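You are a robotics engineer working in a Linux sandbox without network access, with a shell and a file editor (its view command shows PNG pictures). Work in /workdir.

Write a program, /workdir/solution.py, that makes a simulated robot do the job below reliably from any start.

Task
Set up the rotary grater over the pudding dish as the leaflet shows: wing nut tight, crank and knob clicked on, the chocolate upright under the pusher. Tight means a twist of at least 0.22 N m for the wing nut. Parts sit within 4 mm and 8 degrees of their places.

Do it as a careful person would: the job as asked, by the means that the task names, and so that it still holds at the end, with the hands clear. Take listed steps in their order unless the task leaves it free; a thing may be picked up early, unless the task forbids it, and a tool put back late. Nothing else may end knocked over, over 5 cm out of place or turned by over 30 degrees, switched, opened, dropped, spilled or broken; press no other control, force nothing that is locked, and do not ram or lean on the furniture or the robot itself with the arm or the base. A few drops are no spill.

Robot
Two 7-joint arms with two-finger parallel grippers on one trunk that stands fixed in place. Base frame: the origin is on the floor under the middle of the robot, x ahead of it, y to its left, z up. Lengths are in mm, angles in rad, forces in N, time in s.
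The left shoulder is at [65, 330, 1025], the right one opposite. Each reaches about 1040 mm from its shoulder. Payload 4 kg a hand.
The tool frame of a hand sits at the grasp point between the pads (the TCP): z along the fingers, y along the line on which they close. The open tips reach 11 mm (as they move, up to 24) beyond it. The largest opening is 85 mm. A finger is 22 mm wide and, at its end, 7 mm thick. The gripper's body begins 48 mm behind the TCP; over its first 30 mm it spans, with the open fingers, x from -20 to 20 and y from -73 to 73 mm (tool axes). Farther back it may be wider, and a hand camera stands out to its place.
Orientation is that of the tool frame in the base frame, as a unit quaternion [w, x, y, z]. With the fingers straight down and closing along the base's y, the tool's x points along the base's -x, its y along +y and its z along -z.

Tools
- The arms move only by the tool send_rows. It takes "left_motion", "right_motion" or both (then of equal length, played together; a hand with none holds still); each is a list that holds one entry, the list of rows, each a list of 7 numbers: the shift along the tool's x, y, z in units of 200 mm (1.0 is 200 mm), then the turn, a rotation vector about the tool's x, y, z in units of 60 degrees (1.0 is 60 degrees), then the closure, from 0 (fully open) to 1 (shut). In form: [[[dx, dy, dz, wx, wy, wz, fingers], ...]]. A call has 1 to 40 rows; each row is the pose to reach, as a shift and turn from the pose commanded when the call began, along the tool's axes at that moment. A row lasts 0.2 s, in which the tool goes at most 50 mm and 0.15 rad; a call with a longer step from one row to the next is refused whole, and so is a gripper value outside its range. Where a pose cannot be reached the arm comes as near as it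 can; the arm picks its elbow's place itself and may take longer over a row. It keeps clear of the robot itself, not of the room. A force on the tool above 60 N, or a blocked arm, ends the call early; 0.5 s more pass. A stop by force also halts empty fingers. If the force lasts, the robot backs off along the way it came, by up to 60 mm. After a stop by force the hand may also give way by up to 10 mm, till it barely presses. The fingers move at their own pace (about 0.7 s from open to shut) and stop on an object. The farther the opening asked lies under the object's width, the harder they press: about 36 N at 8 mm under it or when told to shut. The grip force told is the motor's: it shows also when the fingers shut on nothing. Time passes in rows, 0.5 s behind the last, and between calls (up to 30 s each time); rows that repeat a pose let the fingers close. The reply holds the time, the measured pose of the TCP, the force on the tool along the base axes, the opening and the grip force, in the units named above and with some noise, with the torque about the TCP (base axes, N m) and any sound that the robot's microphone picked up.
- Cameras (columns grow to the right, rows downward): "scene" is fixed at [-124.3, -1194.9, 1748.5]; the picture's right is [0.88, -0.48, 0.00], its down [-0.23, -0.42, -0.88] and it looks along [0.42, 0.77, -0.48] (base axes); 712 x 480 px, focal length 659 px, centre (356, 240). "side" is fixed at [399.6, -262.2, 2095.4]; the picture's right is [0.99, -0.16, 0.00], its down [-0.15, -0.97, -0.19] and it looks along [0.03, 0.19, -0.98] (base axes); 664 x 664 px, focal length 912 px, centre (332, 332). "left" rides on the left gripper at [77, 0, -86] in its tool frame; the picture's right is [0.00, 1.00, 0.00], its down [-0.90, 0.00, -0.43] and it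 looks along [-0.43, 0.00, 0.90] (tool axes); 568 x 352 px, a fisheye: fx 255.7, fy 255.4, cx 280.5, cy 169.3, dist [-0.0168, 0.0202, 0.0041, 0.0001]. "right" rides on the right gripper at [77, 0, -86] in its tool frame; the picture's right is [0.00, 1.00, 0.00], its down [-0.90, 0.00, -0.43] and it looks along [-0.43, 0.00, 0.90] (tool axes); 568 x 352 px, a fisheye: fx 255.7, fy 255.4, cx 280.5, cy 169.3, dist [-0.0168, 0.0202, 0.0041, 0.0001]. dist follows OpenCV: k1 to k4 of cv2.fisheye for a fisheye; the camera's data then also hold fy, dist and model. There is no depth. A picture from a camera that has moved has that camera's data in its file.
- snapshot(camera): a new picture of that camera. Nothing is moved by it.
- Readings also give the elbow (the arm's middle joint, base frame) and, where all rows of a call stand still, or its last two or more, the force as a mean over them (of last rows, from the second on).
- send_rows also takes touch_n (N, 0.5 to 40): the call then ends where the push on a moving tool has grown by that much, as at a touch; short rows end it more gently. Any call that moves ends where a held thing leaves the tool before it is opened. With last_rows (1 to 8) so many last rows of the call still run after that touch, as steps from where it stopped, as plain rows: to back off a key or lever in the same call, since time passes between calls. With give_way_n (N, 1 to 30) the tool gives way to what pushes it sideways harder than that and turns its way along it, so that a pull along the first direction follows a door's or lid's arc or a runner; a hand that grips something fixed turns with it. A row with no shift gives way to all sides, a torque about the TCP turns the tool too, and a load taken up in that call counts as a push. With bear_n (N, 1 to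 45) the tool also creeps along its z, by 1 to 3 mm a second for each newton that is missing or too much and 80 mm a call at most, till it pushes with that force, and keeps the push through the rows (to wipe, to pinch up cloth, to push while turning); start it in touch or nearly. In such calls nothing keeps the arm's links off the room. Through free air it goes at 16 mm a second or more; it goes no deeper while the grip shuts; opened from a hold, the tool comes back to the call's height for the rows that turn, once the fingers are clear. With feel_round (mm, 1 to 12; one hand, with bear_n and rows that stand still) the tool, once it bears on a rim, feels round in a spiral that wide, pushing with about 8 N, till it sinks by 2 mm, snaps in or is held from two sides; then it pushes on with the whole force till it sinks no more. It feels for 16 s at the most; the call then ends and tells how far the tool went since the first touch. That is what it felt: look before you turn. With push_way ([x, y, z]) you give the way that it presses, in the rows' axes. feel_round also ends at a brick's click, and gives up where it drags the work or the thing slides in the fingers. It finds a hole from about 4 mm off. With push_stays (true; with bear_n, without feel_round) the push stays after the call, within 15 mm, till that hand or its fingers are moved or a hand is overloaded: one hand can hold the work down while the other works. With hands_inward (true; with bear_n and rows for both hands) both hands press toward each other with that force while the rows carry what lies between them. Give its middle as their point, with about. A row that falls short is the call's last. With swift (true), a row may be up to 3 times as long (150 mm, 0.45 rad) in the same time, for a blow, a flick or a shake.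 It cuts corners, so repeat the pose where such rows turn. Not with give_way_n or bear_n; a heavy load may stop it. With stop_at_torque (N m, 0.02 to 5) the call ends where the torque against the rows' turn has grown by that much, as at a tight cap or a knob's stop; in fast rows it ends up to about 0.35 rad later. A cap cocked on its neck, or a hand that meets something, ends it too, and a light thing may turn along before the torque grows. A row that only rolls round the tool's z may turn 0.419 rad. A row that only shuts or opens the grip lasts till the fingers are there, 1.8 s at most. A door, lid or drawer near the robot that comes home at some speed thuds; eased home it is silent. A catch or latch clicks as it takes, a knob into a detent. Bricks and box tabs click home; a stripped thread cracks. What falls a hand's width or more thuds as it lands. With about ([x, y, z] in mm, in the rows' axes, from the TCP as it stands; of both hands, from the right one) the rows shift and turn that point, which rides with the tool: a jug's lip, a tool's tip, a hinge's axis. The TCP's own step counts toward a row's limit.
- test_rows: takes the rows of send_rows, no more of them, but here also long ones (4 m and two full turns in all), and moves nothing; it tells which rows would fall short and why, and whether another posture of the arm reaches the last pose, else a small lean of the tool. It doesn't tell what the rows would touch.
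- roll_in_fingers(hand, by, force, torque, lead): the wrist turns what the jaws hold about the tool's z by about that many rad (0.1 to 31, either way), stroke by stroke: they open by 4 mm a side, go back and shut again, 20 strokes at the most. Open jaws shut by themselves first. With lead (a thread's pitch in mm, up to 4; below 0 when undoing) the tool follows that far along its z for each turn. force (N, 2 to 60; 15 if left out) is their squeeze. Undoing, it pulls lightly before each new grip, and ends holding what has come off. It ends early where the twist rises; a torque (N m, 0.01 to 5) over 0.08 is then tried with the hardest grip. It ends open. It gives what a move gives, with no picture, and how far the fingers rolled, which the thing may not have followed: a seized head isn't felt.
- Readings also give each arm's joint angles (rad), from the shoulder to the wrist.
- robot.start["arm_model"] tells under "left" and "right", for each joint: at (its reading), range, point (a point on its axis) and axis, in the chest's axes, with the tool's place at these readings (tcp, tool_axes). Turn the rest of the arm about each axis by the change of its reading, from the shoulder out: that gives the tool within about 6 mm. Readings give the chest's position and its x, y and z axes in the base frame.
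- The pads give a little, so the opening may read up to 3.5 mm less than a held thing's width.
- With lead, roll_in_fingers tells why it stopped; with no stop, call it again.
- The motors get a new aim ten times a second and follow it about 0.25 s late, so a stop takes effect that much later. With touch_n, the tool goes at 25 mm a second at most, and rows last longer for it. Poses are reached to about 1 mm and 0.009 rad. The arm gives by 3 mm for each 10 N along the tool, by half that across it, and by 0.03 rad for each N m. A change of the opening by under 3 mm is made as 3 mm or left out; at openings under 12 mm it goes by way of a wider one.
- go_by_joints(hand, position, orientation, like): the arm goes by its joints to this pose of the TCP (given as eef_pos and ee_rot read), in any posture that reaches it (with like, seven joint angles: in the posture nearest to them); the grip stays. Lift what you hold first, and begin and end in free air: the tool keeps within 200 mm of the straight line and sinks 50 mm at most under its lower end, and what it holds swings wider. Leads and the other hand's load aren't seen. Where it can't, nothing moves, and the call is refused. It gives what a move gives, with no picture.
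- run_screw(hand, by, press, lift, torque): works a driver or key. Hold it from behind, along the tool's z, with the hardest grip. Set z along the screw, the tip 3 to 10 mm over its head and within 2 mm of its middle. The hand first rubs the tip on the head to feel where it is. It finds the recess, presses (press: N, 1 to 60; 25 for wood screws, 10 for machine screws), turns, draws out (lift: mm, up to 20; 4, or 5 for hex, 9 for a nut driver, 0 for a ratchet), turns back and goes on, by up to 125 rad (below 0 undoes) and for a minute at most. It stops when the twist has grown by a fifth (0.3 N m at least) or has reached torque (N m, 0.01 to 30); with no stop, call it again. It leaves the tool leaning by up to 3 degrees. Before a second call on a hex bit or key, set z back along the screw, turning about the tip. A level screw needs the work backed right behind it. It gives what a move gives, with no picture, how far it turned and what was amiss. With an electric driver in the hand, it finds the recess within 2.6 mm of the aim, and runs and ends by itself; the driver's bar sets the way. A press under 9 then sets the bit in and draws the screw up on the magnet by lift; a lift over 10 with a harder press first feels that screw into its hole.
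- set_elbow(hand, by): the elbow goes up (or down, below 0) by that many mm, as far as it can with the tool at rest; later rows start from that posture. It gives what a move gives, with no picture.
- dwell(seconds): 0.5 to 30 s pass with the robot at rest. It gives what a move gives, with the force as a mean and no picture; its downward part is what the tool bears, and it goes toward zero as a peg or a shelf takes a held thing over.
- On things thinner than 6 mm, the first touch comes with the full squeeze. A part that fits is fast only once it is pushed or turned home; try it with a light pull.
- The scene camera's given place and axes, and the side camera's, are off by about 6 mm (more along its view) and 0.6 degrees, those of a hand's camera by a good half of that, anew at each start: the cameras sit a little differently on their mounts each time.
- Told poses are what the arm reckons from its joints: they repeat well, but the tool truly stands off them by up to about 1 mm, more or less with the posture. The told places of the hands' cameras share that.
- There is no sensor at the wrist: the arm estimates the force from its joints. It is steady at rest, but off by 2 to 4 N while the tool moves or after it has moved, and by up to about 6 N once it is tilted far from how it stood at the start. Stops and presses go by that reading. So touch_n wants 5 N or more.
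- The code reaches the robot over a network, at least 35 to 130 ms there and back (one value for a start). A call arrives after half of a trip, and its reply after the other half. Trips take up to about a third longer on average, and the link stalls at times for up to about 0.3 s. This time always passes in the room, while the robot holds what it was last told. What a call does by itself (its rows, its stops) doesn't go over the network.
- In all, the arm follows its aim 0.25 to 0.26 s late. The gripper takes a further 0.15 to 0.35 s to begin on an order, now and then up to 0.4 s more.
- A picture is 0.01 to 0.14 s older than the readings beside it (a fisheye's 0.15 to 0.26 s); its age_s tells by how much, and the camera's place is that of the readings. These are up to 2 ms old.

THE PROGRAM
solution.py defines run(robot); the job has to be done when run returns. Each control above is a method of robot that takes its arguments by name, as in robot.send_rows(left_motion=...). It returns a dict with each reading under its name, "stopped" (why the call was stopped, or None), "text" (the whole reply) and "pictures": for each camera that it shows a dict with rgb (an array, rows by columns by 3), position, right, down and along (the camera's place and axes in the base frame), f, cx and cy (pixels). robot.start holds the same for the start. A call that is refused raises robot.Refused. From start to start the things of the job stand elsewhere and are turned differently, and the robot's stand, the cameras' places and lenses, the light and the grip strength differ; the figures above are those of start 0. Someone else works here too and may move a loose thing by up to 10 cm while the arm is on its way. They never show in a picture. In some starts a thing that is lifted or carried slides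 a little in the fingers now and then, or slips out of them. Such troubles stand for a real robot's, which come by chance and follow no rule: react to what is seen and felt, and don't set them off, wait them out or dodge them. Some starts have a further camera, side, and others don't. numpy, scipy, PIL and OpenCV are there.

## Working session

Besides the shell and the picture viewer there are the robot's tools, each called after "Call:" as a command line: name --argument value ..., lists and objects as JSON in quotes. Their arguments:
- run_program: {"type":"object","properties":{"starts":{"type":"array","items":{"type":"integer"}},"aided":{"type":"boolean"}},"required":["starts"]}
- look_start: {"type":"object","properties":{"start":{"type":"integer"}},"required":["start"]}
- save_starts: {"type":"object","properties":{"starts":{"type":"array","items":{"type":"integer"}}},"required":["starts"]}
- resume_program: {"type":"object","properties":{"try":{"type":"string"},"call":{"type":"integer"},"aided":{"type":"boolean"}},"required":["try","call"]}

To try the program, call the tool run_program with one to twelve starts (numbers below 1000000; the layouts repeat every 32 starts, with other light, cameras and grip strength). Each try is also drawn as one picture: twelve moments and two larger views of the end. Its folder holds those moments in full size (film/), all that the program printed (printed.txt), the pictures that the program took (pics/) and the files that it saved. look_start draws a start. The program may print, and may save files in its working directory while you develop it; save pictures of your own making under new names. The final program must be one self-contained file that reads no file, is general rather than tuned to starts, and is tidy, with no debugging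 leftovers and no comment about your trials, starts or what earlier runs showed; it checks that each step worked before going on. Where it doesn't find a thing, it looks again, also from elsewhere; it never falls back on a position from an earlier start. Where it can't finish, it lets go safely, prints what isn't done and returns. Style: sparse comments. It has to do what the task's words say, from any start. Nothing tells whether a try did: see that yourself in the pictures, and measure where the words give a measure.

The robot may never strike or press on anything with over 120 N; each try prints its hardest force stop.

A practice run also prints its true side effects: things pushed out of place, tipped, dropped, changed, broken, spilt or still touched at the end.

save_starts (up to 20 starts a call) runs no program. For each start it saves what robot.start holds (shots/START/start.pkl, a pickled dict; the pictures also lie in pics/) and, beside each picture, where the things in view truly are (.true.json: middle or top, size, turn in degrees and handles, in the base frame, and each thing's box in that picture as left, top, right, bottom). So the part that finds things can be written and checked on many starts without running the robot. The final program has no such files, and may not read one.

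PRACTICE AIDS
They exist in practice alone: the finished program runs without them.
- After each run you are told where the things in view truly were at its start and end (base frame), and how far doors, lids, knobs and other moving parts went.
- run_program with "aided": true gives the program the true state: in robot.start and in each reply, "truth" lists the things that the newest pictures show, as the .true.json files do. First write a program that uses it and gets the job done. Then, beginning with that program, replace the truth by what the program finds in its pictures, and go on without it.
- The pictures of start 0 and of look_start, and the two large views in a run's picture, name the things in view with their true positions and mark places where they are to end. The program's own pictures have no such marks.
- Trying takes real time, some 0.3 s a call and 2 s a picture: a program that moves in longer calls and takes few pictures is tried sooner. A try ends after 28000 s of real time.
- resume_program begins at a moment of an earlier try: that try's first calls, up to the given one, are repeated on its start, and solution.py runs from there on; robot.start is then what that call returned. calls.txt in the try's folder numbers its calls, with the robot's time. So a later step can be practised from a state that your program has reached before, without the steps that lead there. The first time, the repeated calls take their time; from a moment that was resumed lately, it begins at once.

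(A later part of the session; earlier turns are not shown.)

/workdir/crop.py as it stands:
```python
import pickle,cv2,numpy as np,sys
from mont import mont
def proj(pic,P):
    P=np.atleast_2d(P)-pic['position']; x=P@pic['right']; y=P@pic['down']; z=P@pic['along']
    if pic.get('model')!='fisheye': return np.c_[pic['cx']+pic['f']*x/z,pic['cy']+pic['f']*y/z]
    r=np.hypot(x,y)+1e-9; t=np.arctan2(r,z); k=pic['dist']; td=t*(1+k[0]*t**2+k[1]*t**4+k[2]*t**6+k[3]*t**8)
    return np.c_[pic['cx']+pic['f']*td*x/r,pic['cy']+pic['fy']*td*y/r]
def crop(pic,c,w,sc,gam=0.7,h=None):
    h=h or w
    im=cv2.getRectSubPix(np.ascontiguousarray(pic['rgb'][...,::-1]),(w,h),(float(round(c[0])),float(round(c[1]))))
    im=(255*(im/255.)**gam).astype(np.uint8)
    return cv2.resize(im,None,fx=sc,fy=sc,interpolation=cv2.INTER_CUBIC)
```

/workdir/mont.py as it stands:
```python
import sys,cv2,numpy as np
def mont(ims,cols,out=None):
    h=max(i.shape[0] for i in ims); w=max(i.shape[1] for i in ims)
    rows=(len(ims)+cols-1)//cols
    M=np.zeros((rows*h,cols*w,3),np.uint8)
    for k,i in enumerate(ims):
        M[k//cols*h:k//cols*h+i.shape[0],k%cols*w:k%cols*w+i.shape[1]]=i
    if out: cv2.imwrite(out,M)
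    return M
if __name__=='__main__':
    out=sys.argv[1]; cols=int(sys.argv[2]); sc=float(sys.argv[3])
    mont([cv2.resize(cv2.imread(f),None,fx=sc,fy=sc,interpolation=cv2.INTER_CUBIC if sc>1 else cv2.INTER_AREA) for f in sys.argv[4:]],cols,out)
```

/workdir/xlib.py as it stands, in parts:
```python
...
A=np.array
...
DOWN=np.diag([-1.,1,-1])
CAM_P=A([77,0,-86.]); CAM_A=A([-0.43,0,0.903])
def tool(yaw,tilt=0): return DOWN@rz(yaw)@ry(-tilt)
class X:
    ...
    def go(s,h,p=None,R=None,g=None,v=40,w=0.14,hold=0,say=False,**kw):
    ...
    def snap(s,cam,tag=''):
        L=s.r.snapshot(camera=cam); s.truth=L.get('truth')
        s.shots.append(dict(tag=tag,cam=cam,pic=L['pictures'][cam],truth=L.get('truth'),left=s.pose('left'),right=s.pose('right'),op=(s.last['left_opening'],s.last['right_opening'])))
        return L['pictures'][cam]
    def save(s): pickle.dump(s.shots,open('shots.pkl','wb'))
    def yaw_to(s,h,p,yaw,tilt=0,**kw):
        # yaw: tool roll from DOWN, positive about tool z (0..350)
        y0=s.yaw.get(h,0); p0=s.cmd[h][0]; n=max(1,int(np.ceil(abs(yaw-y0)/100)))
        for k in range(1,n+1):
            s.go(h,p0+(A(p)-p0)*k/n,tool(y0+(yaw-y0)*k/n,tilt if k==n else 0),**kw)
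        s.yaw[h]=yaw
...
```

View /workdir/v/a.png

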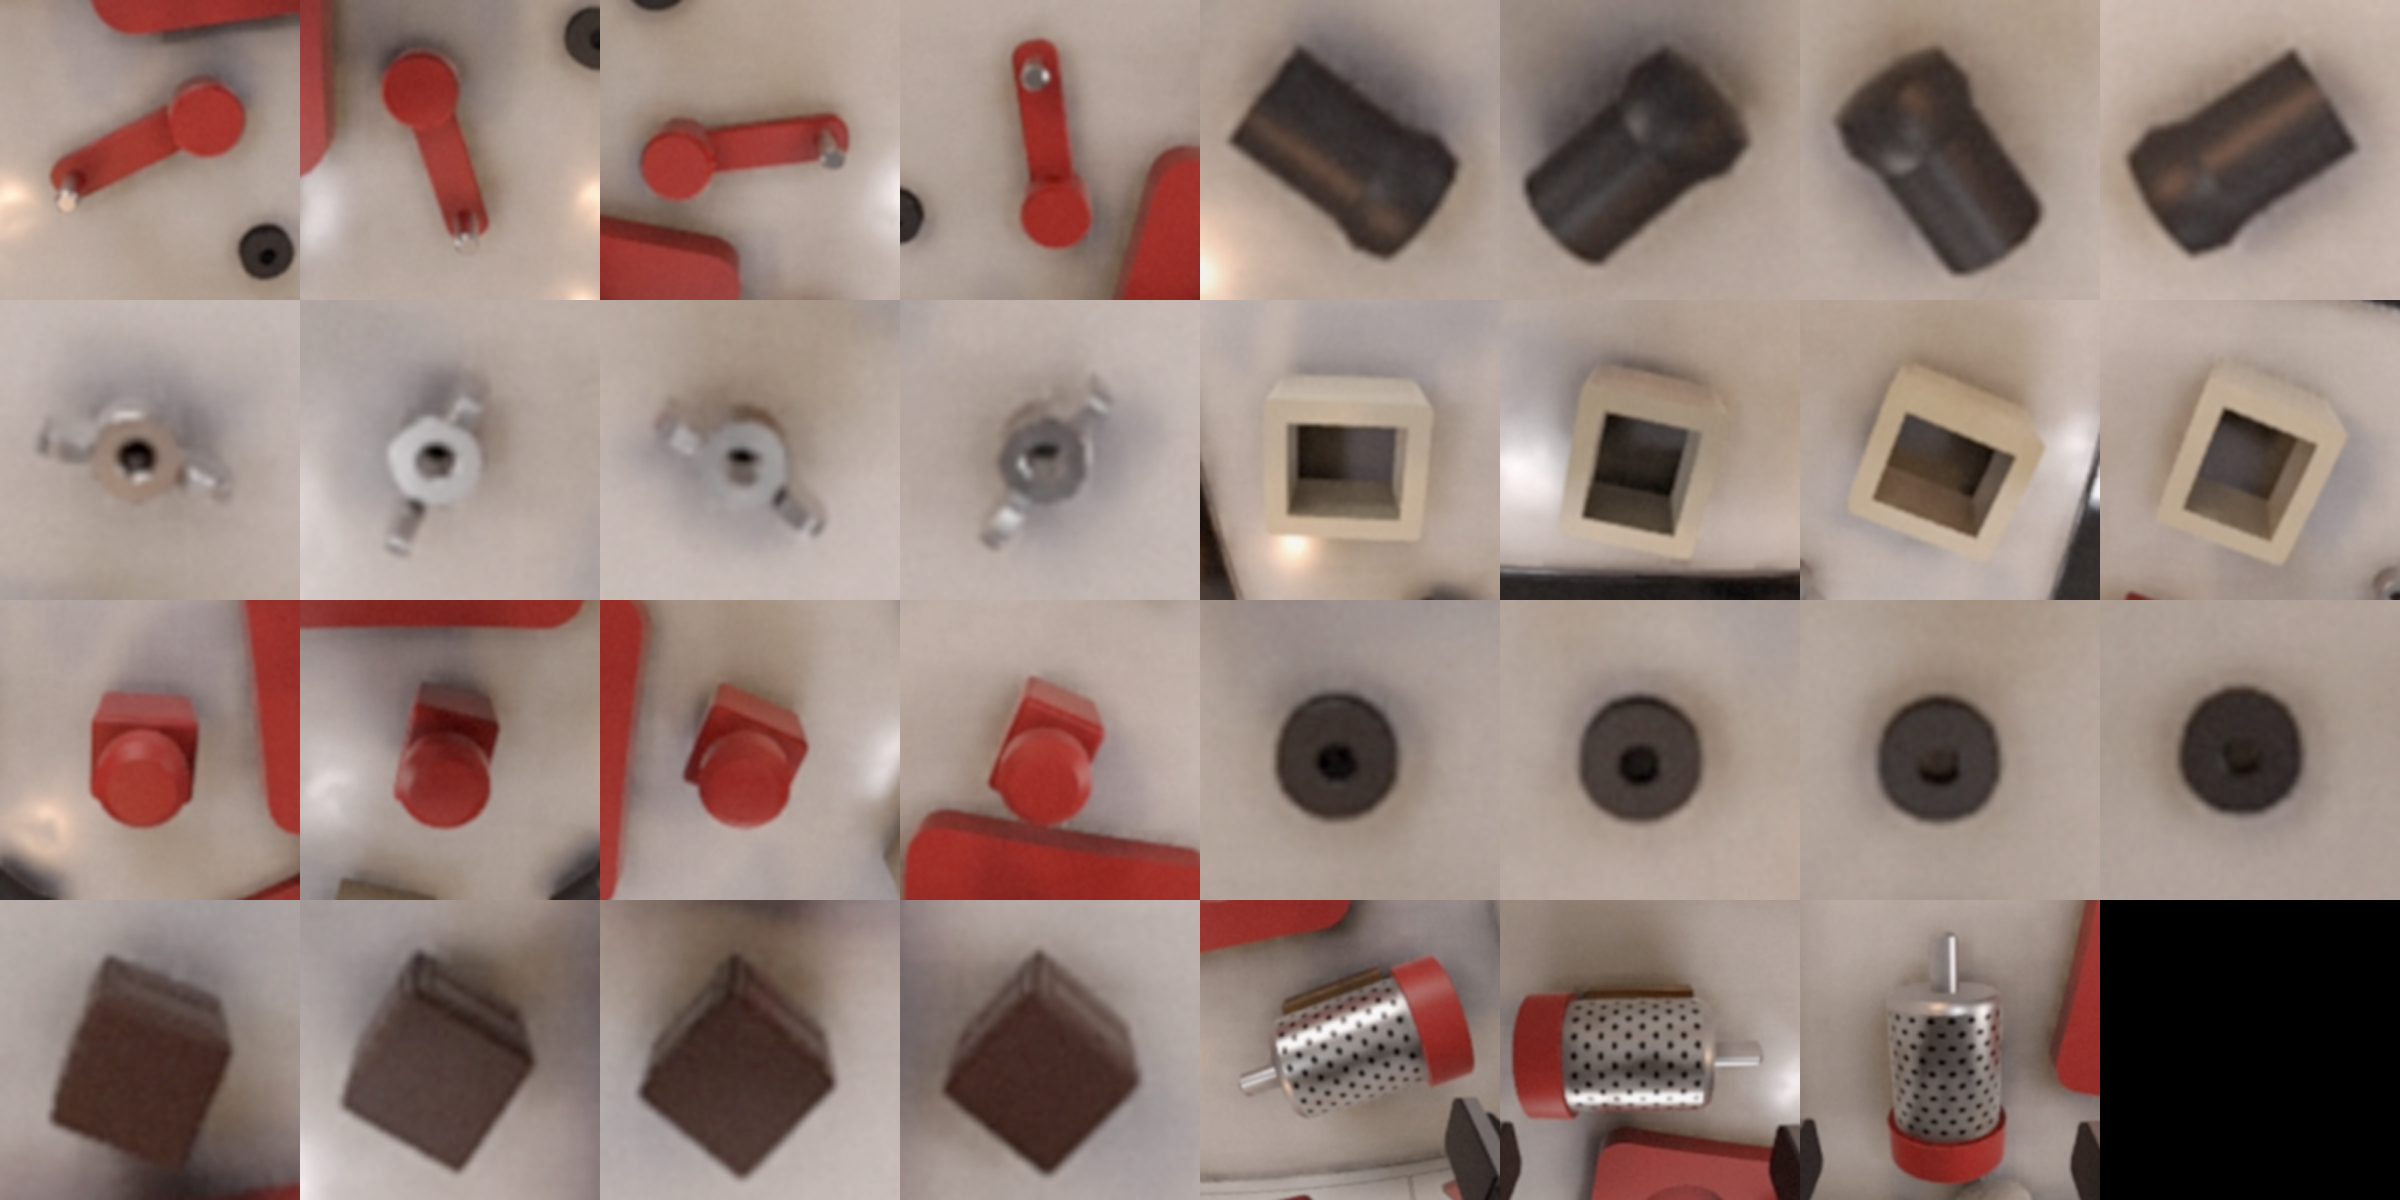

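View /workdir/v/b.png

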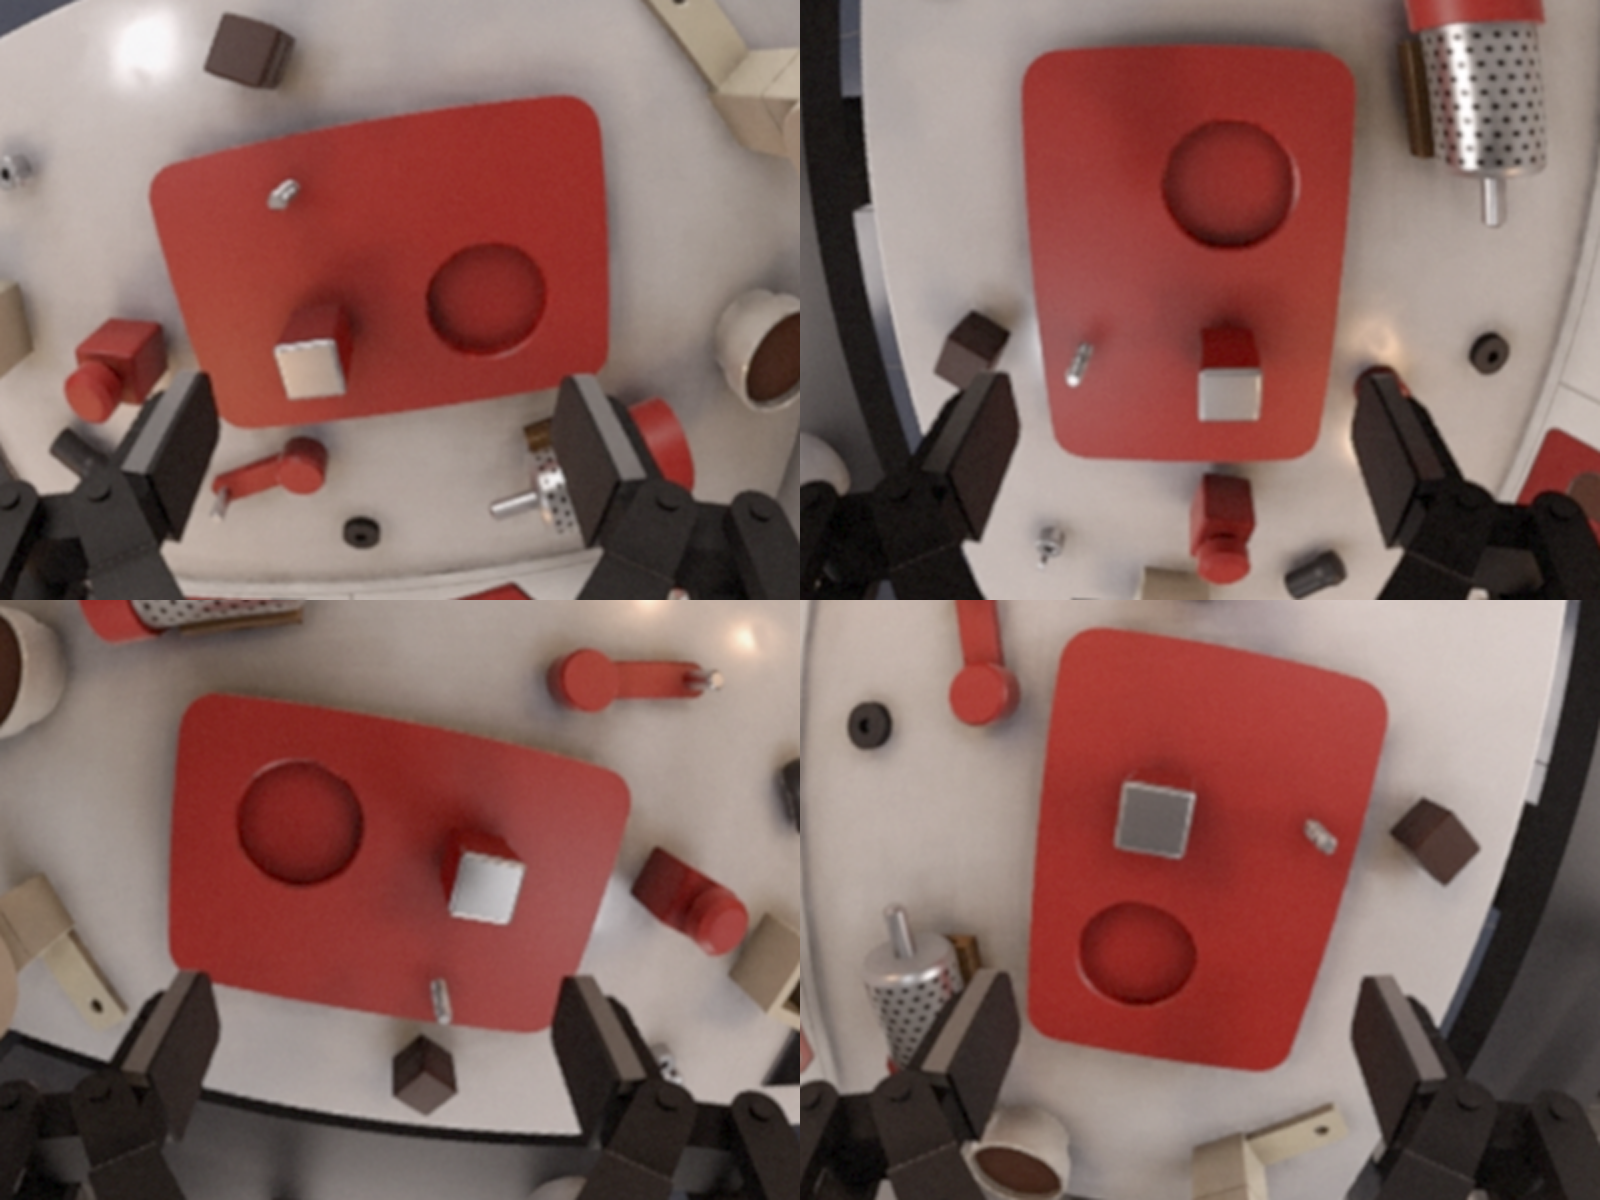

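```bash
cd /workdir
cat > e1.py <<'E'
def run(robot):
    x=X(robot); h='right'
    x.go('left',[290,130,1250])
    T={t['name'].split()[-1]:A(t['centre']) for t in robot.start['truth']}
    x.go(h,[450,-150,1150])
    x.yaw_to(h,[520,-100,1150],270)
    for yaw,tilt in ((270,45),(320,45),(225,40),(270,20)):
        x.go(h,[520,-150,1100],tool(yaw,tilt))
        for n in ('hopper','nut','knob','pusher','crank','washer','chunk','base','drum','dish','housing'):
            c=T[n]; R=tool(yaw,tilt); d={'base':190,'housing':215,'drum':175,'dish':175}.get(n,150)
            if yaw==225 and n in('washer','drum','dish'): continue
            if yaw==320 and n in('nut','chunk','housing'): continue
            p=c-R@(CAM_P+CAM_A*d); p[2]=max(p[2],985 if n!='housing' else 1060)
            x.go(h,p,R,hold=1); x.snap(h,f'{n}{yaw}')
        x.go(h,x.cmd[h][0]+[0,-50,40])
    x.save()
E
cat xlib.py e1.py > solution.py
```

```text
(no output)
```

Call:
run_program --starts '[0]' --aided true

```text
start 0: the program ran to its end; ended at 90 s after 89 calls; force stops 0; side effects: none; picture: runs/006_start0/film.png
truly, at the start (base frame, mm): grater base middle [499.0, -32.0, 927.0], turned -90.0 degrees; grater housing middle [428.0, 128.0, 965.0], turned -53.0 degrees; thick washer middle [652.0, -74.0, 904.0], turned -180.0 degrees; pudding dish middle [564.0, 151.0, 918.0], turned -103.0 degrees; grater drum middle [612.0, 45.0, 929.0], turned -87.0 degrees; grater hopper middle [489.0, -254.0, 920.0], turned -102.0 degrees; chocolate chunk middle [403.0, -68.0, 915.0], turned -31.0 degrees; grater pusher middle [517.0, -161.0, 928.0], turned -103.0 degrees; wing nut middle [419.0, -202.0, 909.0], turned -116.0 degrees; grater crank middle [600.0, -114.0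, 915.0], turned -72.0 degrees; crank knob middle [579.0, -226.0, 912.0], turned -137.0 degrees; drum rest middle [612.0, 48.0, 906.0], turned -79.0 degrees; fridge door middle [311.0, 531.0, 1262.0], turned to 0.0 degrees (shut 0.0, open 112.0)
truly, at the end (base frame, mm): grater base middle [499.0, -32.0, 927.0], turned -90.0 degrees; grater housing middle [428.0, 128.0, 965.0], turned -53.0 degrees; thick washer middle [652.0, -74.0, 904.0], turned -180.0 degrees; pudding dish middle [564.0, 151.0, 918.0], turned -103.0 degrees; grater drum middle [612.0, 45.0, 929.0], turned -87.0 degrees; grater hopper middle [489.0, -254.0, 920.0], turned -102.0 degrees; chocolate chunk middle [403.0, -68.0, 915.0], turned -31.0 degrees; grater pusher middle [517.0, -161.0, 928.0], turned -103.0 degrees; wing nut middle [419.0, -202.0, 909.0], turned -116.0 degrees; grater crank middle [600.0, -114.0, 915.0], turned -72.0 degrees; crank knob middle [579.0, -226.0, 912.0], turned -137.0 degrees; drum rest middle [612.0, 48.0, 906.0], turned -79.0 degrees; top left drawer unit drawer middle [578.0, -42.0, 780.0], slid to 0.0 (shut 0.0, open 470.0); grater leaflet middle [795.0, -52.0, 1033.0], turned -91.0 degrees; fridge door middle [311.0, 531.0, 1262.0], turned to 0.0 degrees (shut 0.0, open 112.0)
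truly, parts that move: fridge door turns from 0 (shut) to 112 (open) degrees: 0 at the start, 0 to 0 on the way, 0 at the end; top left drawer unit drawer slides from 0 (shut) to 470 (open) mm: 0 at the start, 0 to 0 on the way, 0 at the end; front left knob turns from 0 (shut) to 160 (open) degrees: 0 at the start, 0 to 0 on the way, 0 at the end; oven mode dial turns from 0 (shut) to 270 (open) degrees: 0 at the start, 0 to 0 on the way, 0 at the end; second left drawer unit drawer slides from 0 (shut) to 470 (open) mm: 0 at the start, 0 to 0 on the way, 0 at the end
 t 1.0 left [314.2, 128.5, 1218.9] cmd [ 314.2  128.5 1218.9] rot [0. 0. 0.] F [2.0, 0.3, 0.5] M [0.09, 0.43, 0.15] op 85.1 0.1 stop None
     ['left hand out of reach, approached as far as the arm can: row 2 (row 2: joint 6, 7 at its end (1 is at the shoulder); short by 5.0 mm and 0.0 rad)', "left joints allow a turn about the tool's z of: [6.283, 0.0]"]
 t 49.2 right [534.6, 100.8, 985.5] cmd [534.6 100.8 985.5] rot [0. 0. 0.] F [0.4, -1.1, 1.0] M [0.31, 0.0, 0.18] op 85.1 0.0 stop None
     ['right hand out of reach, approached as far as the arm can: row 3 (row 3: joint 1 at its end (1 is at the shoulder); short by 20.0 mm and 0.0 rad)', "right joints allow a turn about the tool's z of: [1.745, -4.363]"]
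 t 67.7 right [503.4, 23.7, 1036.8] cmd [ 503.4   23.7 1036.8] rot [0. 0. 0.] F [-2.0, 1.0, 2.5] M [0.03, -0.44, 0.03] op 85.1 0.0 stop None
     ['right hand out of reach, approached as far as the arm can: row 4 (row 4: joint 1 at its end (1 is at the shoulder); short by 22.0 mm and 0.0 rad)', "right joints allow a turn about the tool's z of: [4.363, -1.745]"]
 t 86.0 right [602.8, 14.1, 998.1] cmd [602.8  14.1 998.1] rot [0. 0. 0.] F [-1.8, 2.1, 0.4] M [-0.13, -0.33, -0.08] op 85.1 0.0 stop None
     ['right hand out of reach, approached as far as the arm can: row 4 (row 4: joint 1 at its end (1 is at the shoulder); short by 12.0 mm and 0.0 rad)', "right joints allow a turn about the tool's z of: [3.665, -2.443]"]
 t 86.8 right [602.9, 14.0, 998.2] cmd [602.9  14.  998.2] rot [0. 0. 0.] F [-0.9, 2.7, 3.5] M [-0.34, -0.1, 0.04] op 85.1 0.0 stop None
     ['right hand out of reach, approached as far as the arm can: row 1 (row 1: joint 1 at its end (1 is at the shoulder); short by 29.0 mm and 0.0 rad)', "right joints allow a turn about the tool's z of: [3.665, -2.443]"]
 t 88.9 right [452.1, 66.9, 1052.8] cmd [ 452.1   66.9 1052.8] rot [0. 0. 0.] F [-1.2, 1.9, 3.1] M [-0.27, -0.08, -0.04] op 85.1 0.0 stop None
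     ['right hand out of reach, approached as far as the arm can: row 5 (row 5: joint 1 at its end (1 is at the shoulder); short by 28.0 mm and 0.0 rad)', "right joints allow a turn about the tool's z of: [3.316, -2.793]"]
```

```bash
cd /workdir; python3 - <<'E'
from crop import *
S=pickle.load(open('runs/006_start0/shots.pkl','rb'))
T={t['name'].split()[-1]:t['centre'] for t in __import__('json').load(open('shots/0/pics/000_side.true.json'))['things']}
ims=[];big=[]
for n in ('crank','knob','nut','hopper','pusher','washer','chunk','drum','dish','housing','base'):
    k=0
    for s in S:
        if s['tag'].startswith(n):
            c=proj(s['pic'],T[n])[0]
            w={'crank':150,'hopper':130,'drum':180,'pusher':130,'dish':130,'housing':200,'base':240}.get(n,75)
            k+=1
            if n in('drum','dish','housing','base'):
                if k<=3: big.append(cv2.rotate(crop(s['pic'],c,w,450/w),cv2.ROTATE_180))
            elif k<=3: ims.append(cv2.rotate(crop(s['pic'],c,w,290/w),cv2.ROTATE_180))
mont(ims,6,'v/a.png'); mont(big,4,'v/b.png')
E
```

```text
(no output)
```

View /workdir/v/a.png

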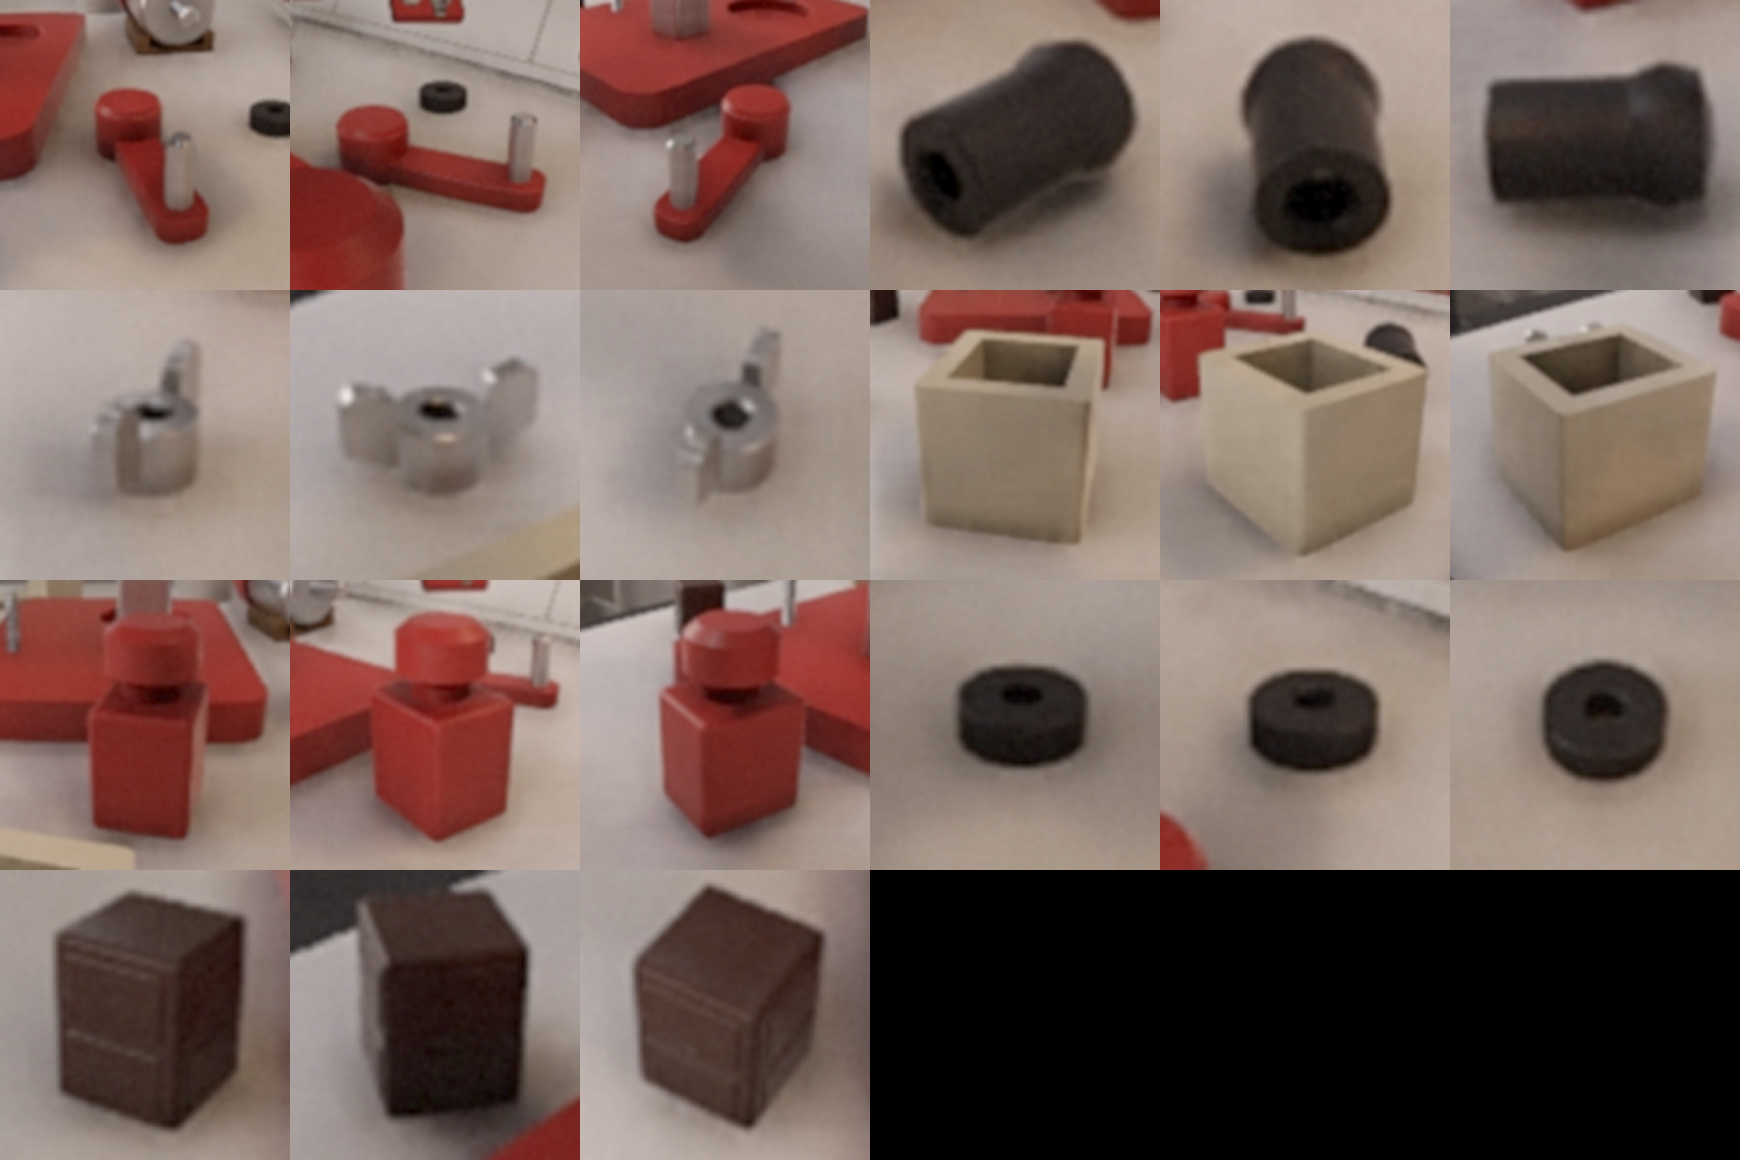

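View /workdir/v/b.png

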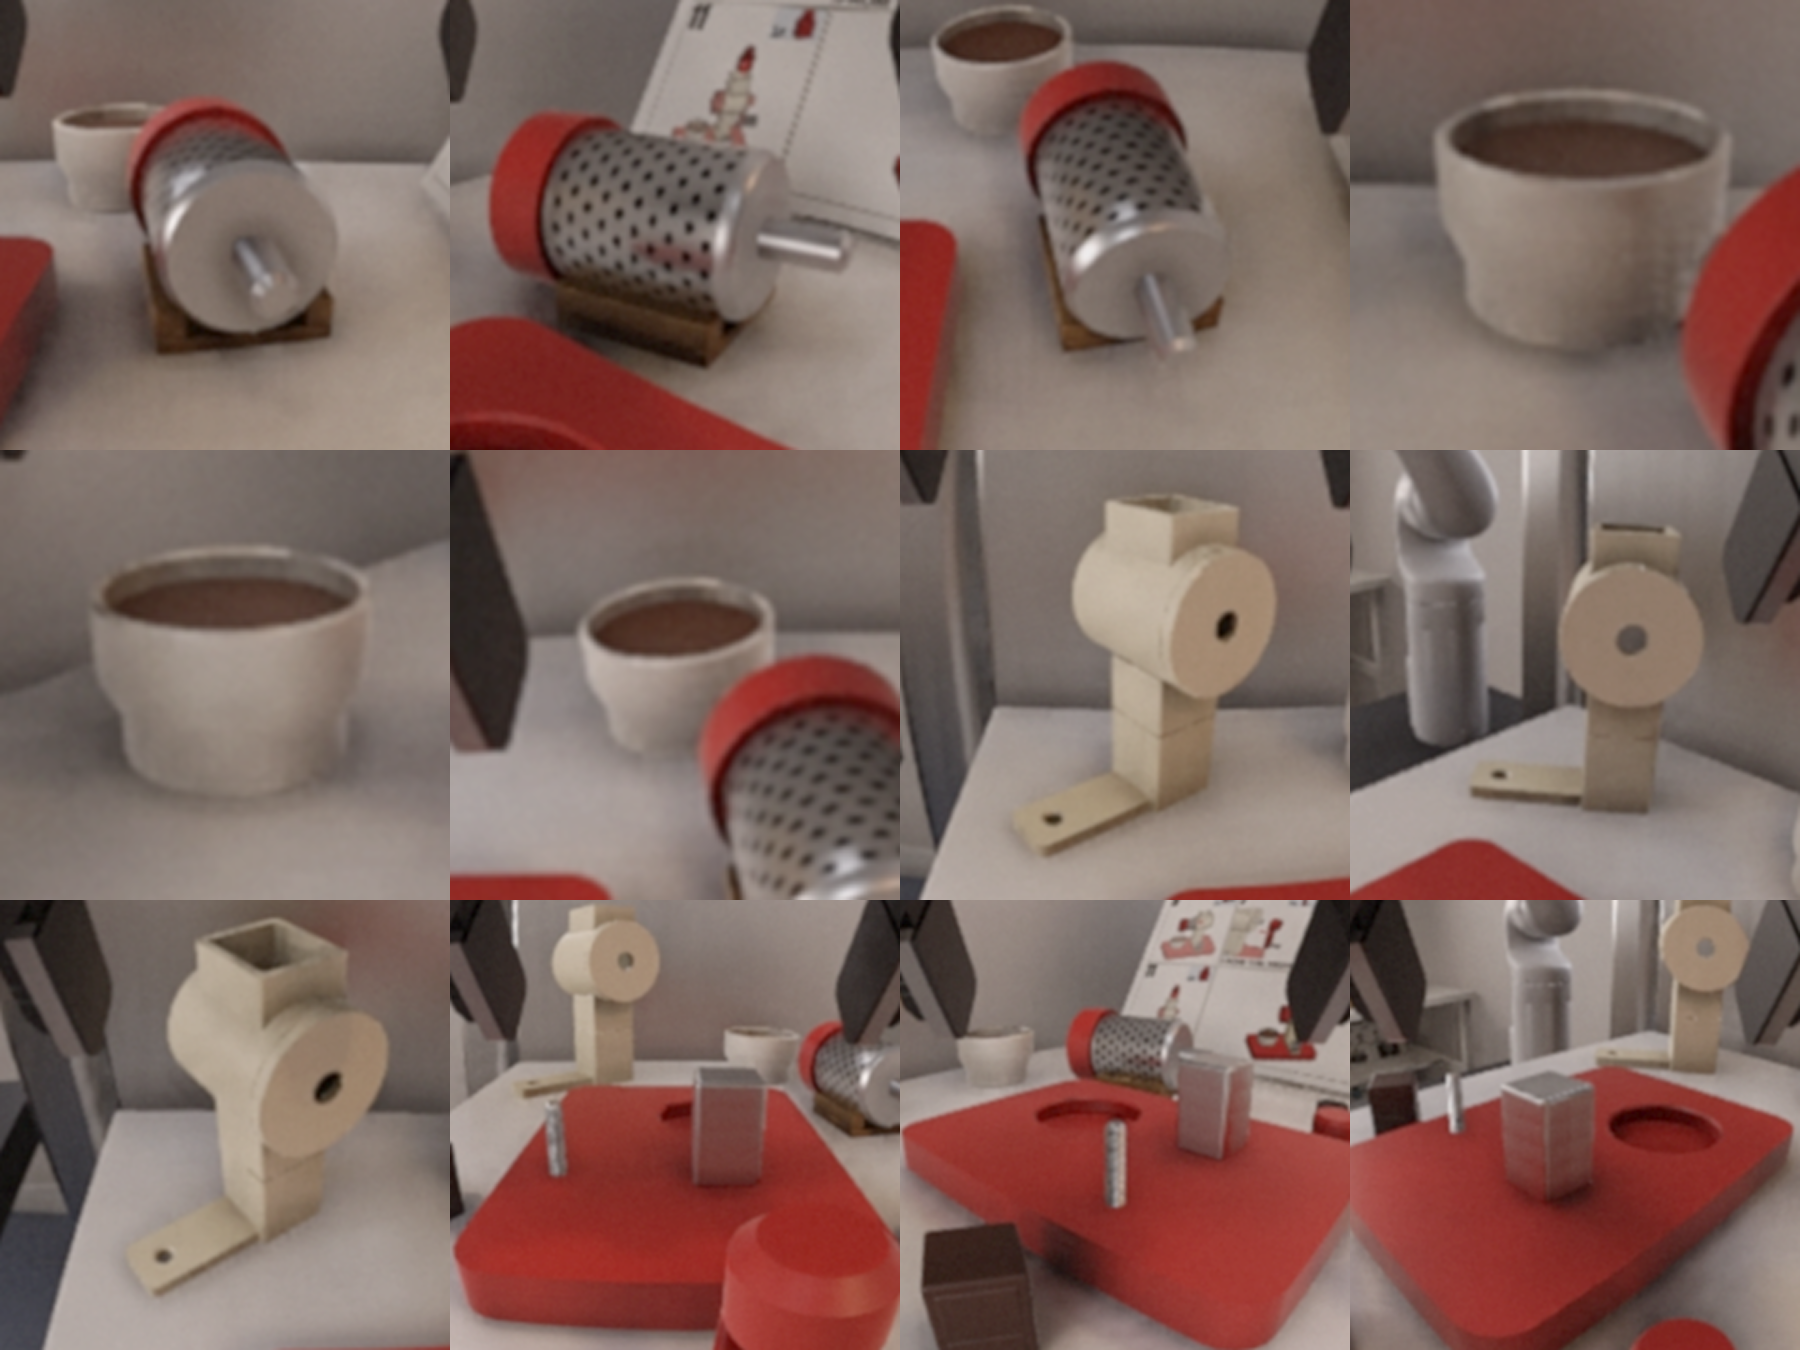

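```bash
mkdir -p /workdir/src; cd /workdir; cat > src/a_geom.py <<'E'
import numpy as np
import cv2
from scipy import ndimage
from scipy.spatial.transform import Rotation

EX, EY, EZ = np.eye(3)


# ---------------------------------------------------------------- poses

def vec(*v):
    return np.array(v, float)


def unit(v):
    return v / (np.linalg.norm(v, axis=-1, keepdims=True) + 1e-12)


def rot(v):
    return cv2.Rodrigues(np.asarray(v, float))[0]


def rotvec(R):
    return Rotation.from_matrix(R[:3, :3]).as_rotvec()


def pose(p=(0, 0, 0), R=None):
    T = np.eye(4)
    T[:3, 3] = p
    if R is not None:
        T[:3, :3] = R
    return T


def shift(x=0, y=0, z=0):
    return pose((x, y, z))


def turn(axis, degrees):
    return pose(R=rot(axis * np.radians(degrees)))


def inv(T):
    return pose(-T[:3, :3].T @ T[:3, 3], T[:3, :3].T)


def apply(T, P):
    return np.asarray(P, float) @ T[:3, :3].T + T[:3, 3]


def moved(T, d):
    return pose(T[:3, 3] + d, T[:3, :3])


def heading(v):
    return np.degrees(np.arctan2(v[1], v[0]))


def angle(a, b):
    return np.degrees(np.arccos(np.clip(unit(a) @ unit(b), -1, 1)))


def wrap(degrees, period=360):
    return (degrees + period / 2) % period - period / 2


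def gap(A, B):
    """Distance (mm) and turn (degrees) between two poses."""
    return np.linalg.norm(A[:3, 3] - B[:3, 3]), np.degrees(np.linalg.norm(rotvec(inv(A) @ B)))


# ---------------------------------------------------------------- meshes

class Mesh:
    """Triangles, and the edges that a picture may show, each with the normals of its two faces."""

    def __init__(self, tris, edges, normals):
        self.tris, self.edges, self.normals = tris, edges, normals

    def __add__(self, other):
        return Mesh(*(np.concatenate([getattr(self, k), getattr(other, k)]) for k in ("tris", "edges", "normals")))

    def at(self, T):
        return Mesh(apply(T, self.tris), apply(T, self.edges), self.normals @ T[:3, :3].T)


def circle(r, n=24):
    a = np.arange(n) * 2 * np.pi / n
    return r * np.c_[np.cos(a), np.sin(a)]


def rect(w, d, r=0):
    corners = np.array([[1, 1], [-1, 1], [-1, -1], [1, -1]]) * vec(w / 2 - r, d / 2 - r)
    if not r:
        return corners
    arcs = circle(r, 20)
    return np.array([c + arcs[(5 * i + k) % 20] for i, c in enumerate(corners) for k in range(6)])


def loft(*levels):
    """Solid through (outline, z) levels that run up its outside and down its inside."""
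    rings = [np.c_[o, np.full(len(o), z)] for o, z in levels]
    V = np.array([0 * rings[0] + rings[0].mean(0), *rings, 0 * rings[-1] + rings[-1].mean(0)])
    a, b = V[:-1], V[1:]
    a2, b2 = np.roll(a, -1, 1), np.roll(b, -1, 1)
    N = unit(np.cross(b2 - a, b - a2))
    tris = np.concatenate([np.stack([a, a2, b2], 2)[1:].reshape(-1, 3, 3),
                           np.stack([a, b2, b], 2)[:-1].reshape(-1, 3, 3)])
    edges = np.concatenate([np.stack([b[:-1], b2[:-1]], 2), np.stack([a, b], 2)[1:-1]]).reshape(-1, 2, 3)
    normals = np.concatenate([np.stack([N[:-1], N[1:]], 2), np.stack([np.roll(N, 1, 1), N], 2)[1:-1]]).reshape(-1, 2, 3)
    real = (normals[:, 0] * normals[:, 1]).sum(1) < 0.9999
    return Mesh(tris, edges[real], normals[real])


def lathe(*profile, n=24):
    return loft(*((circle(r, n), z) for r, z in profile))


def box(w, d, z0, z1, r=0):
    return loft((rect(w, d, r), z0), (rect(w, d, r), z1))


def rim(r, z, n=24):
    """The edge of a hole in a face that looks along z."""
    P = np.c_[circle(r, n), np.full(n, z)]
    Q = np.roll(P, -1, 0)
    inward = -unit((P + Q) * vec(1, 1, 0))
    return Mesh(np.zeros((0, 3, 3)), np.stack([P, Q], 1), np.stack([0 * P + EZ, 0.5 * inward + 0.87 * EZ * 0.9], 1))


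def hidden(P, tris, eye, slack=0.7):
    """Which points lie behind the triangles, seen from the eye."""
    t = tris - eye
    n = np.cross(t[:, 1] - t[:, 0], t[:, 2] - t[:, 0])
    h = (n * t[:, 0]).sum(1)
    t, n, h = t[h < -1e-6], n[h < -1e-6], h[h < -1e-6]
    D = (P - eye).astype(np.float32)
    far = np.linalg.norm(D, axis=1, keepdims=True)
    D = D / far
    inside = np.ones((len(P), len(t)), bool)
    for k in range(3):
        inside &= D @ unit(np.cross(t[:, k], t[:, (k + 1) % 3])).T.astype(np.float32) < 0
    return (inside & ((D * (far - slack)) @ n.T.astype(np.float32) < h)).any(1)
E
cat > src/b_view.py <<'E'


# ---------------------------------------------------------------- pictures

class View:
    """A picture with its camera; `mount` corrects the told camera pose."""

    def __init__(self, pic, mount=None):
        self.pic = pic
        R = np.c_[pic["right"], pic["down"], pic["along"]]
        self.told = pose(pic["position"], Rotation.from_matrix(R).as_matrix())
        self.mount = np.eye(4) if mount is None else mount
        self.rgb = pic["rgb"].astype(np.float32)
        r, g, b = self.rgb.transpose(2, 0, 1)
        light = cv2.GaussianBlur((r + g + b) / 3, (0, 0), 0.6)
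        tint = [cv2.GaussianBlur(c, (0, 0), 0.8) for c in (1.2 * (r - g), 2.0 * (g - b))]
        self.channels = np.dstack([light, *tint]) * (100 / np.percentile(light[light > 8], 75))

    @property
    def T(self):
        return self.told @ self.mount

    def pixels(self, C):
        """Picture coordinates of points in the camera's frame."""
        p = self.pic
        x, y, z = np.moveaxis(C, -1, 0)
        if p.get("model") == "fisheye":
            r = np.hypot(x, y) + 1e-9
            t = np.arctan2(r, z)
            k, t2 = p["dist"], t * t
            scale = t * (1 + t2 * (k[0] + t2 * (k[1] + t2 * (k[2] + t2 * k[3])))) / r
        else:
            scale = 1 / np.maximum(z, 1e-3)
        return np.stack([p["cx"] + p["f"] * x * scale, p["cy"] + p.get("fy", p["f"]) * y * scale], -1)

    def project(self, P):
        return self.pixels(apply(inv(self.T), P))

    def shows(self, uv, margin=4):
        h, w = self.rgb.shape[:2]
        u, v = uv[..., 0], uv[..., 1]
        ok = (u > margin) & (u < w - 1 - margin) & (v > margin) & (v < h - 1 - margin)
        if self.pic.get("model") == "fisheye":
            ok &= np.hypot(u - self.pic["cx"], v - self.pic["cy"]) < 0.47 * w - margin
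        return ok

    def sample(self, image, uv):
        uv = uv.astype(np.float32)
        return cv2.remap(image, uv[..., 0], uv[..., 1], cv2.INTER_LINEAR, borderMode=cv2.BORDER_REPLICATE)

    def edge_points(self, mesh, T, screens=(), step=2.5):
        """Visible edge points of the mesh at T: edge index, place along it, picture normal, is it an outline."""
        M = inv(self.T) @ T
        eye = inv(M)[:3, 3]
        sight = unit(eye - mesh.edges.mean(1))
        facing = (mesh.normals * sight[:, None]).sum(2)
        outline = (facing[:, 0] > 0) != (facing[:, 1] > 0)
        crease = (facing.min(1) > 0) & ((mesh.normals[:, 0] * mesh.normals[:, 1]).sum(1) < 0.8)
        idx = np.flatnonzero(outline | crease)
        ends = self.pixels(apply(M, mesh.edges[idx]))
        total = np.r_[0, np.cumsum(np.minimum(np.linalg.norm(ends[:, 1] - ends[:, 0], axis=1), 600))]
        at = np.arange(step / 2, total[-1], step)
        k = np.searchsorted(total, at) - 1
        idx, s = idx[k], ((at - total[k]) / np.diff(total)[k])[:, None]
        a, b = mesh.edges[idx, 0], mesh.edges[idx, 1]
        P = a + s * (b - a)
        uv = self.pixels(apply(M, P))
        way = unit(self.pixels(apply(M, P + 0.2 * unit(b - a))) - uv)
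        normal = np.c_[way[:, 1], -way[:, 0]]
        out = unit(mesh.normals[idx].sum(1))
        normal *= np.sign(((self.pixels(apply(M, P + 0.2 * out)) - uv) * normal).sum(1) + 1e-12)[:, None]
        keep = self.shows(uv)
        if keep.any():
            keep &= ~hidden(P + 0.15 * out, mesh.tris, eye)
        for tris in screens:
            if keep.any():
                keep &= ~hidden(apply(T, P), tris, self.T[:3, 3])
        return idx[keep], s[keep], normal[keep], outline[idx[keep]]

    def find_edges(self, uv, normal, reach):
        """Offset along each normal of the likeliest edge, and its strength."""
        steps = np.arange(-reach - 1, reach + 1.01, 0.5)
        line = uv[:, None] + steps[None, :, None] * normal[:, None]
        side = np.c_[-normal[:, 1], normal[:, 0]][:, None]
        profile = sum(self.sample(self.channels, line + k * side) for k in (-1, 0, 1)) / 3
        slope = np.linalg.norm(profile[:, 2:] - profile[:, :-2], axis=2)
        mid = slope[:, 1:-1]
        peak = (mid >= slope[:, :-2]) & (mid >= slope[:, 2:])
        best = (peak * mid / (mid + 8) * np.exp(-0.5 * (steps[2:-2] / (0.7 * reach)) ** 2)).argmax(1)
        i = np.arange(len(uv))
        a, b, c = slope[i, best], slope[i, best + 1], slope[i, best + 2]
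        fine = np.clip(0.5 * (a - c) / np.minimum(a - 2 * b + c, -1e-6), -0.5, 0.5)
        return steps[2:-2][best] + 0.5 * fine, b * peak[i, best]
E
cat > dev.py <<'E'
import glob,pickle,json,sys
for f in sorted(glob.glob('/workdir/src/[a-e]_*.py')): exec(compile(open(f).read(),f,'exec'))
from mont import mont
np.set_printoptions(precision=2,suppress=True,linewidth=160)
def step6(d): return pose(d[:3],rot(np.asarray(d[3:])/57.3))
def overlay(v,items,c=None,w=120,out=360,gam=0.7,screens=()):
    if c is None: c=v.project(apply(items[0][1],(items[0][0].tris.reshape(-1,3).min(0)+items[0][0].tris.reshape(-1,3).max(0))/2))
    sc=out/w
    M=np.array([[sc,0,out/2-sc*c[0]],[0,sc,out/2-sc*c[1]]])
    im=cv2.warpAffine(np.ascontiguousarray(v.pic['rgb'][...,::-1]),M,(out,out),flags=cv2.INTER_CUBIC)
    im=(255*(im/255.)**gam).astype(np.uint8)
    for m,T in items:
        idx,s,n,o=v.edge_points(m,T,screens,step=max(1,5/sc))
        P=m.edges[idx,0]+s*(m.edges[idx,1]-m.edges[idx,0])
        for q,oo in zip(v.project(apply(T,P))*sc+M[:,2],o):
            cv2.circle(im,(int(q[0]*16),int(q[1]*16)),10,(0,255,0) if oo else (255,255,0),-1,cv2.LINE_AA,4)
    return im
def shapefit(views,build,p0,fixed=(),iters=(6,4,3,2,2,1.5,1.5),mount=None,prior=3.,quiet=False,screens=()):
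    """build(p)->(mesh,T); p dict; keys m0..m5 = mount of all views"""
    p=dict(p0); keys=[k for k in p if k not in fixed]
    def setm(p):
        if 'm0' in p:
            for v in views: v.mount=step6([p[f'm{i}'] for i in range(6)])
    for reach in iters:
        setm(p); m,T=build(p); obs=[]
        for v in views:
            idx,s,n,o=v.edge_points(m,T,screens)
            if len(idx)==0: continue
            P=m.edges[idx,0]+s*(m.edges[idx,1]-m.edges[idx,0]); uv=v.project(apply(T,P))
            d,st=v.find_edges(uv,n,reach); obs.append((v,idx,s,n,uv+d[:,None]*n,st/(st+5)))
        def res(p):
            setm(p); m,T=build(p)
            return np.concatenate([((v.project(apply(T,m.edges[idx,0]+s*(m.edges[idx,1]-m.edges[idx,0])))-q)*n).sum(1) for v,idx,s,n,q,w in obs])
        w0=np.concatenate([o[-1] for o in obs]); r=res(p)
        J=np.stack([(res({**p,k:p[k]+0.01})-r)/0.01 for k in keys],1); dx=np.zeros(len(keys))
        off=np.array([p[k]-p0[k] for k in keys])
        for _ in range(6):
            e=r+J@dx; w=w0/(1+(e/(0.25*reach))**2)**2
            H=J.T@(J*w[:,None])+np.eye(len(keys))*10/prior**2
            dx=-np.linalg.solve(H,J.T@(w*r)+off*10/prior**2)
        for k,d in zip(keys,dx): p[k]+=d
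    setm(p)
    if not quiet: print('n',len(r),'med',np.median(abs(e)).round(2),{k:round(float(v),2) for k,v in p.items()})
    return p
def load(run,pref=''):
    return [(s,View(s['pic'])) for s in pickle.load(open(glob.glob(f'/workdir/runs/{run:03d}_*/shots.pkl')[0],'rb')) if s['tag'].startswith(pref)]
E
cat > m1.py <<'E'
from dev import *
import types
V=[v for r in(5,6) for s,v in load(r,'base')]
def build(p):
    p=types.SimpleNamespace(**p)
    m=box(p.L,p.W,0,p.H,p.rc)+box(p.pw,p.pw,p.H-1,p.ph).at(shift(p.px,p.py))+lathe((p.sr,p.H-1),(p.sr,p.sh),n=12).at(shift(p.sx,p.sy))+rim(p.rr,p.H,32).at(shift(p.rx,p.ry))
    return m,shift(p.x,p.y,p.z)@turn(EZ,p.yaw)
p=dict(x=499,y=-32,z=900,yaw=-90,L=180,W=124,H=14,rc=14,pw=23,ph=54,px=30,py=18,sr=3,sh=40,sx=30,sy=-44,rr=23,rx=-32,ry=18,**{f'm{i}':0 for i in range(6)})
p=shapefit(V,build,p,iters=(10,10,8,6,6,4,3,2,2,1.5,1.5),prior=6)
mont([overlay(v,[build(p)],w=320,out=480) for v in V],4,'v/a.png')
E
time python3 m1.py
```

```text
n 4009 med 0.31 {'x': 498.37, 'y': -32.39, 'z': 901.82, 'yaw': -89.78, 'L': 180.29, 'W': 124.0, 'H': 15.89, 'rc': 14.11, 'pw': 21.81, 'ph': 50.95, 'px': 30.04, 'py': 15.82, 'sr': 3.25, 'sh': 39.99, 'sx': 29.99, 'sy': -42.52, 'rr': 24.81, 'rx': -37.23, 'ry': 15.88, 'm0': 1.52, 'm1': -1.6, 'm2': -0.31, 'm3': -0.04, 'm4': 0.1, 'm5': -0.77}
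real	0m1.414s
user	0m2.043s
sys	0m0.153s
```

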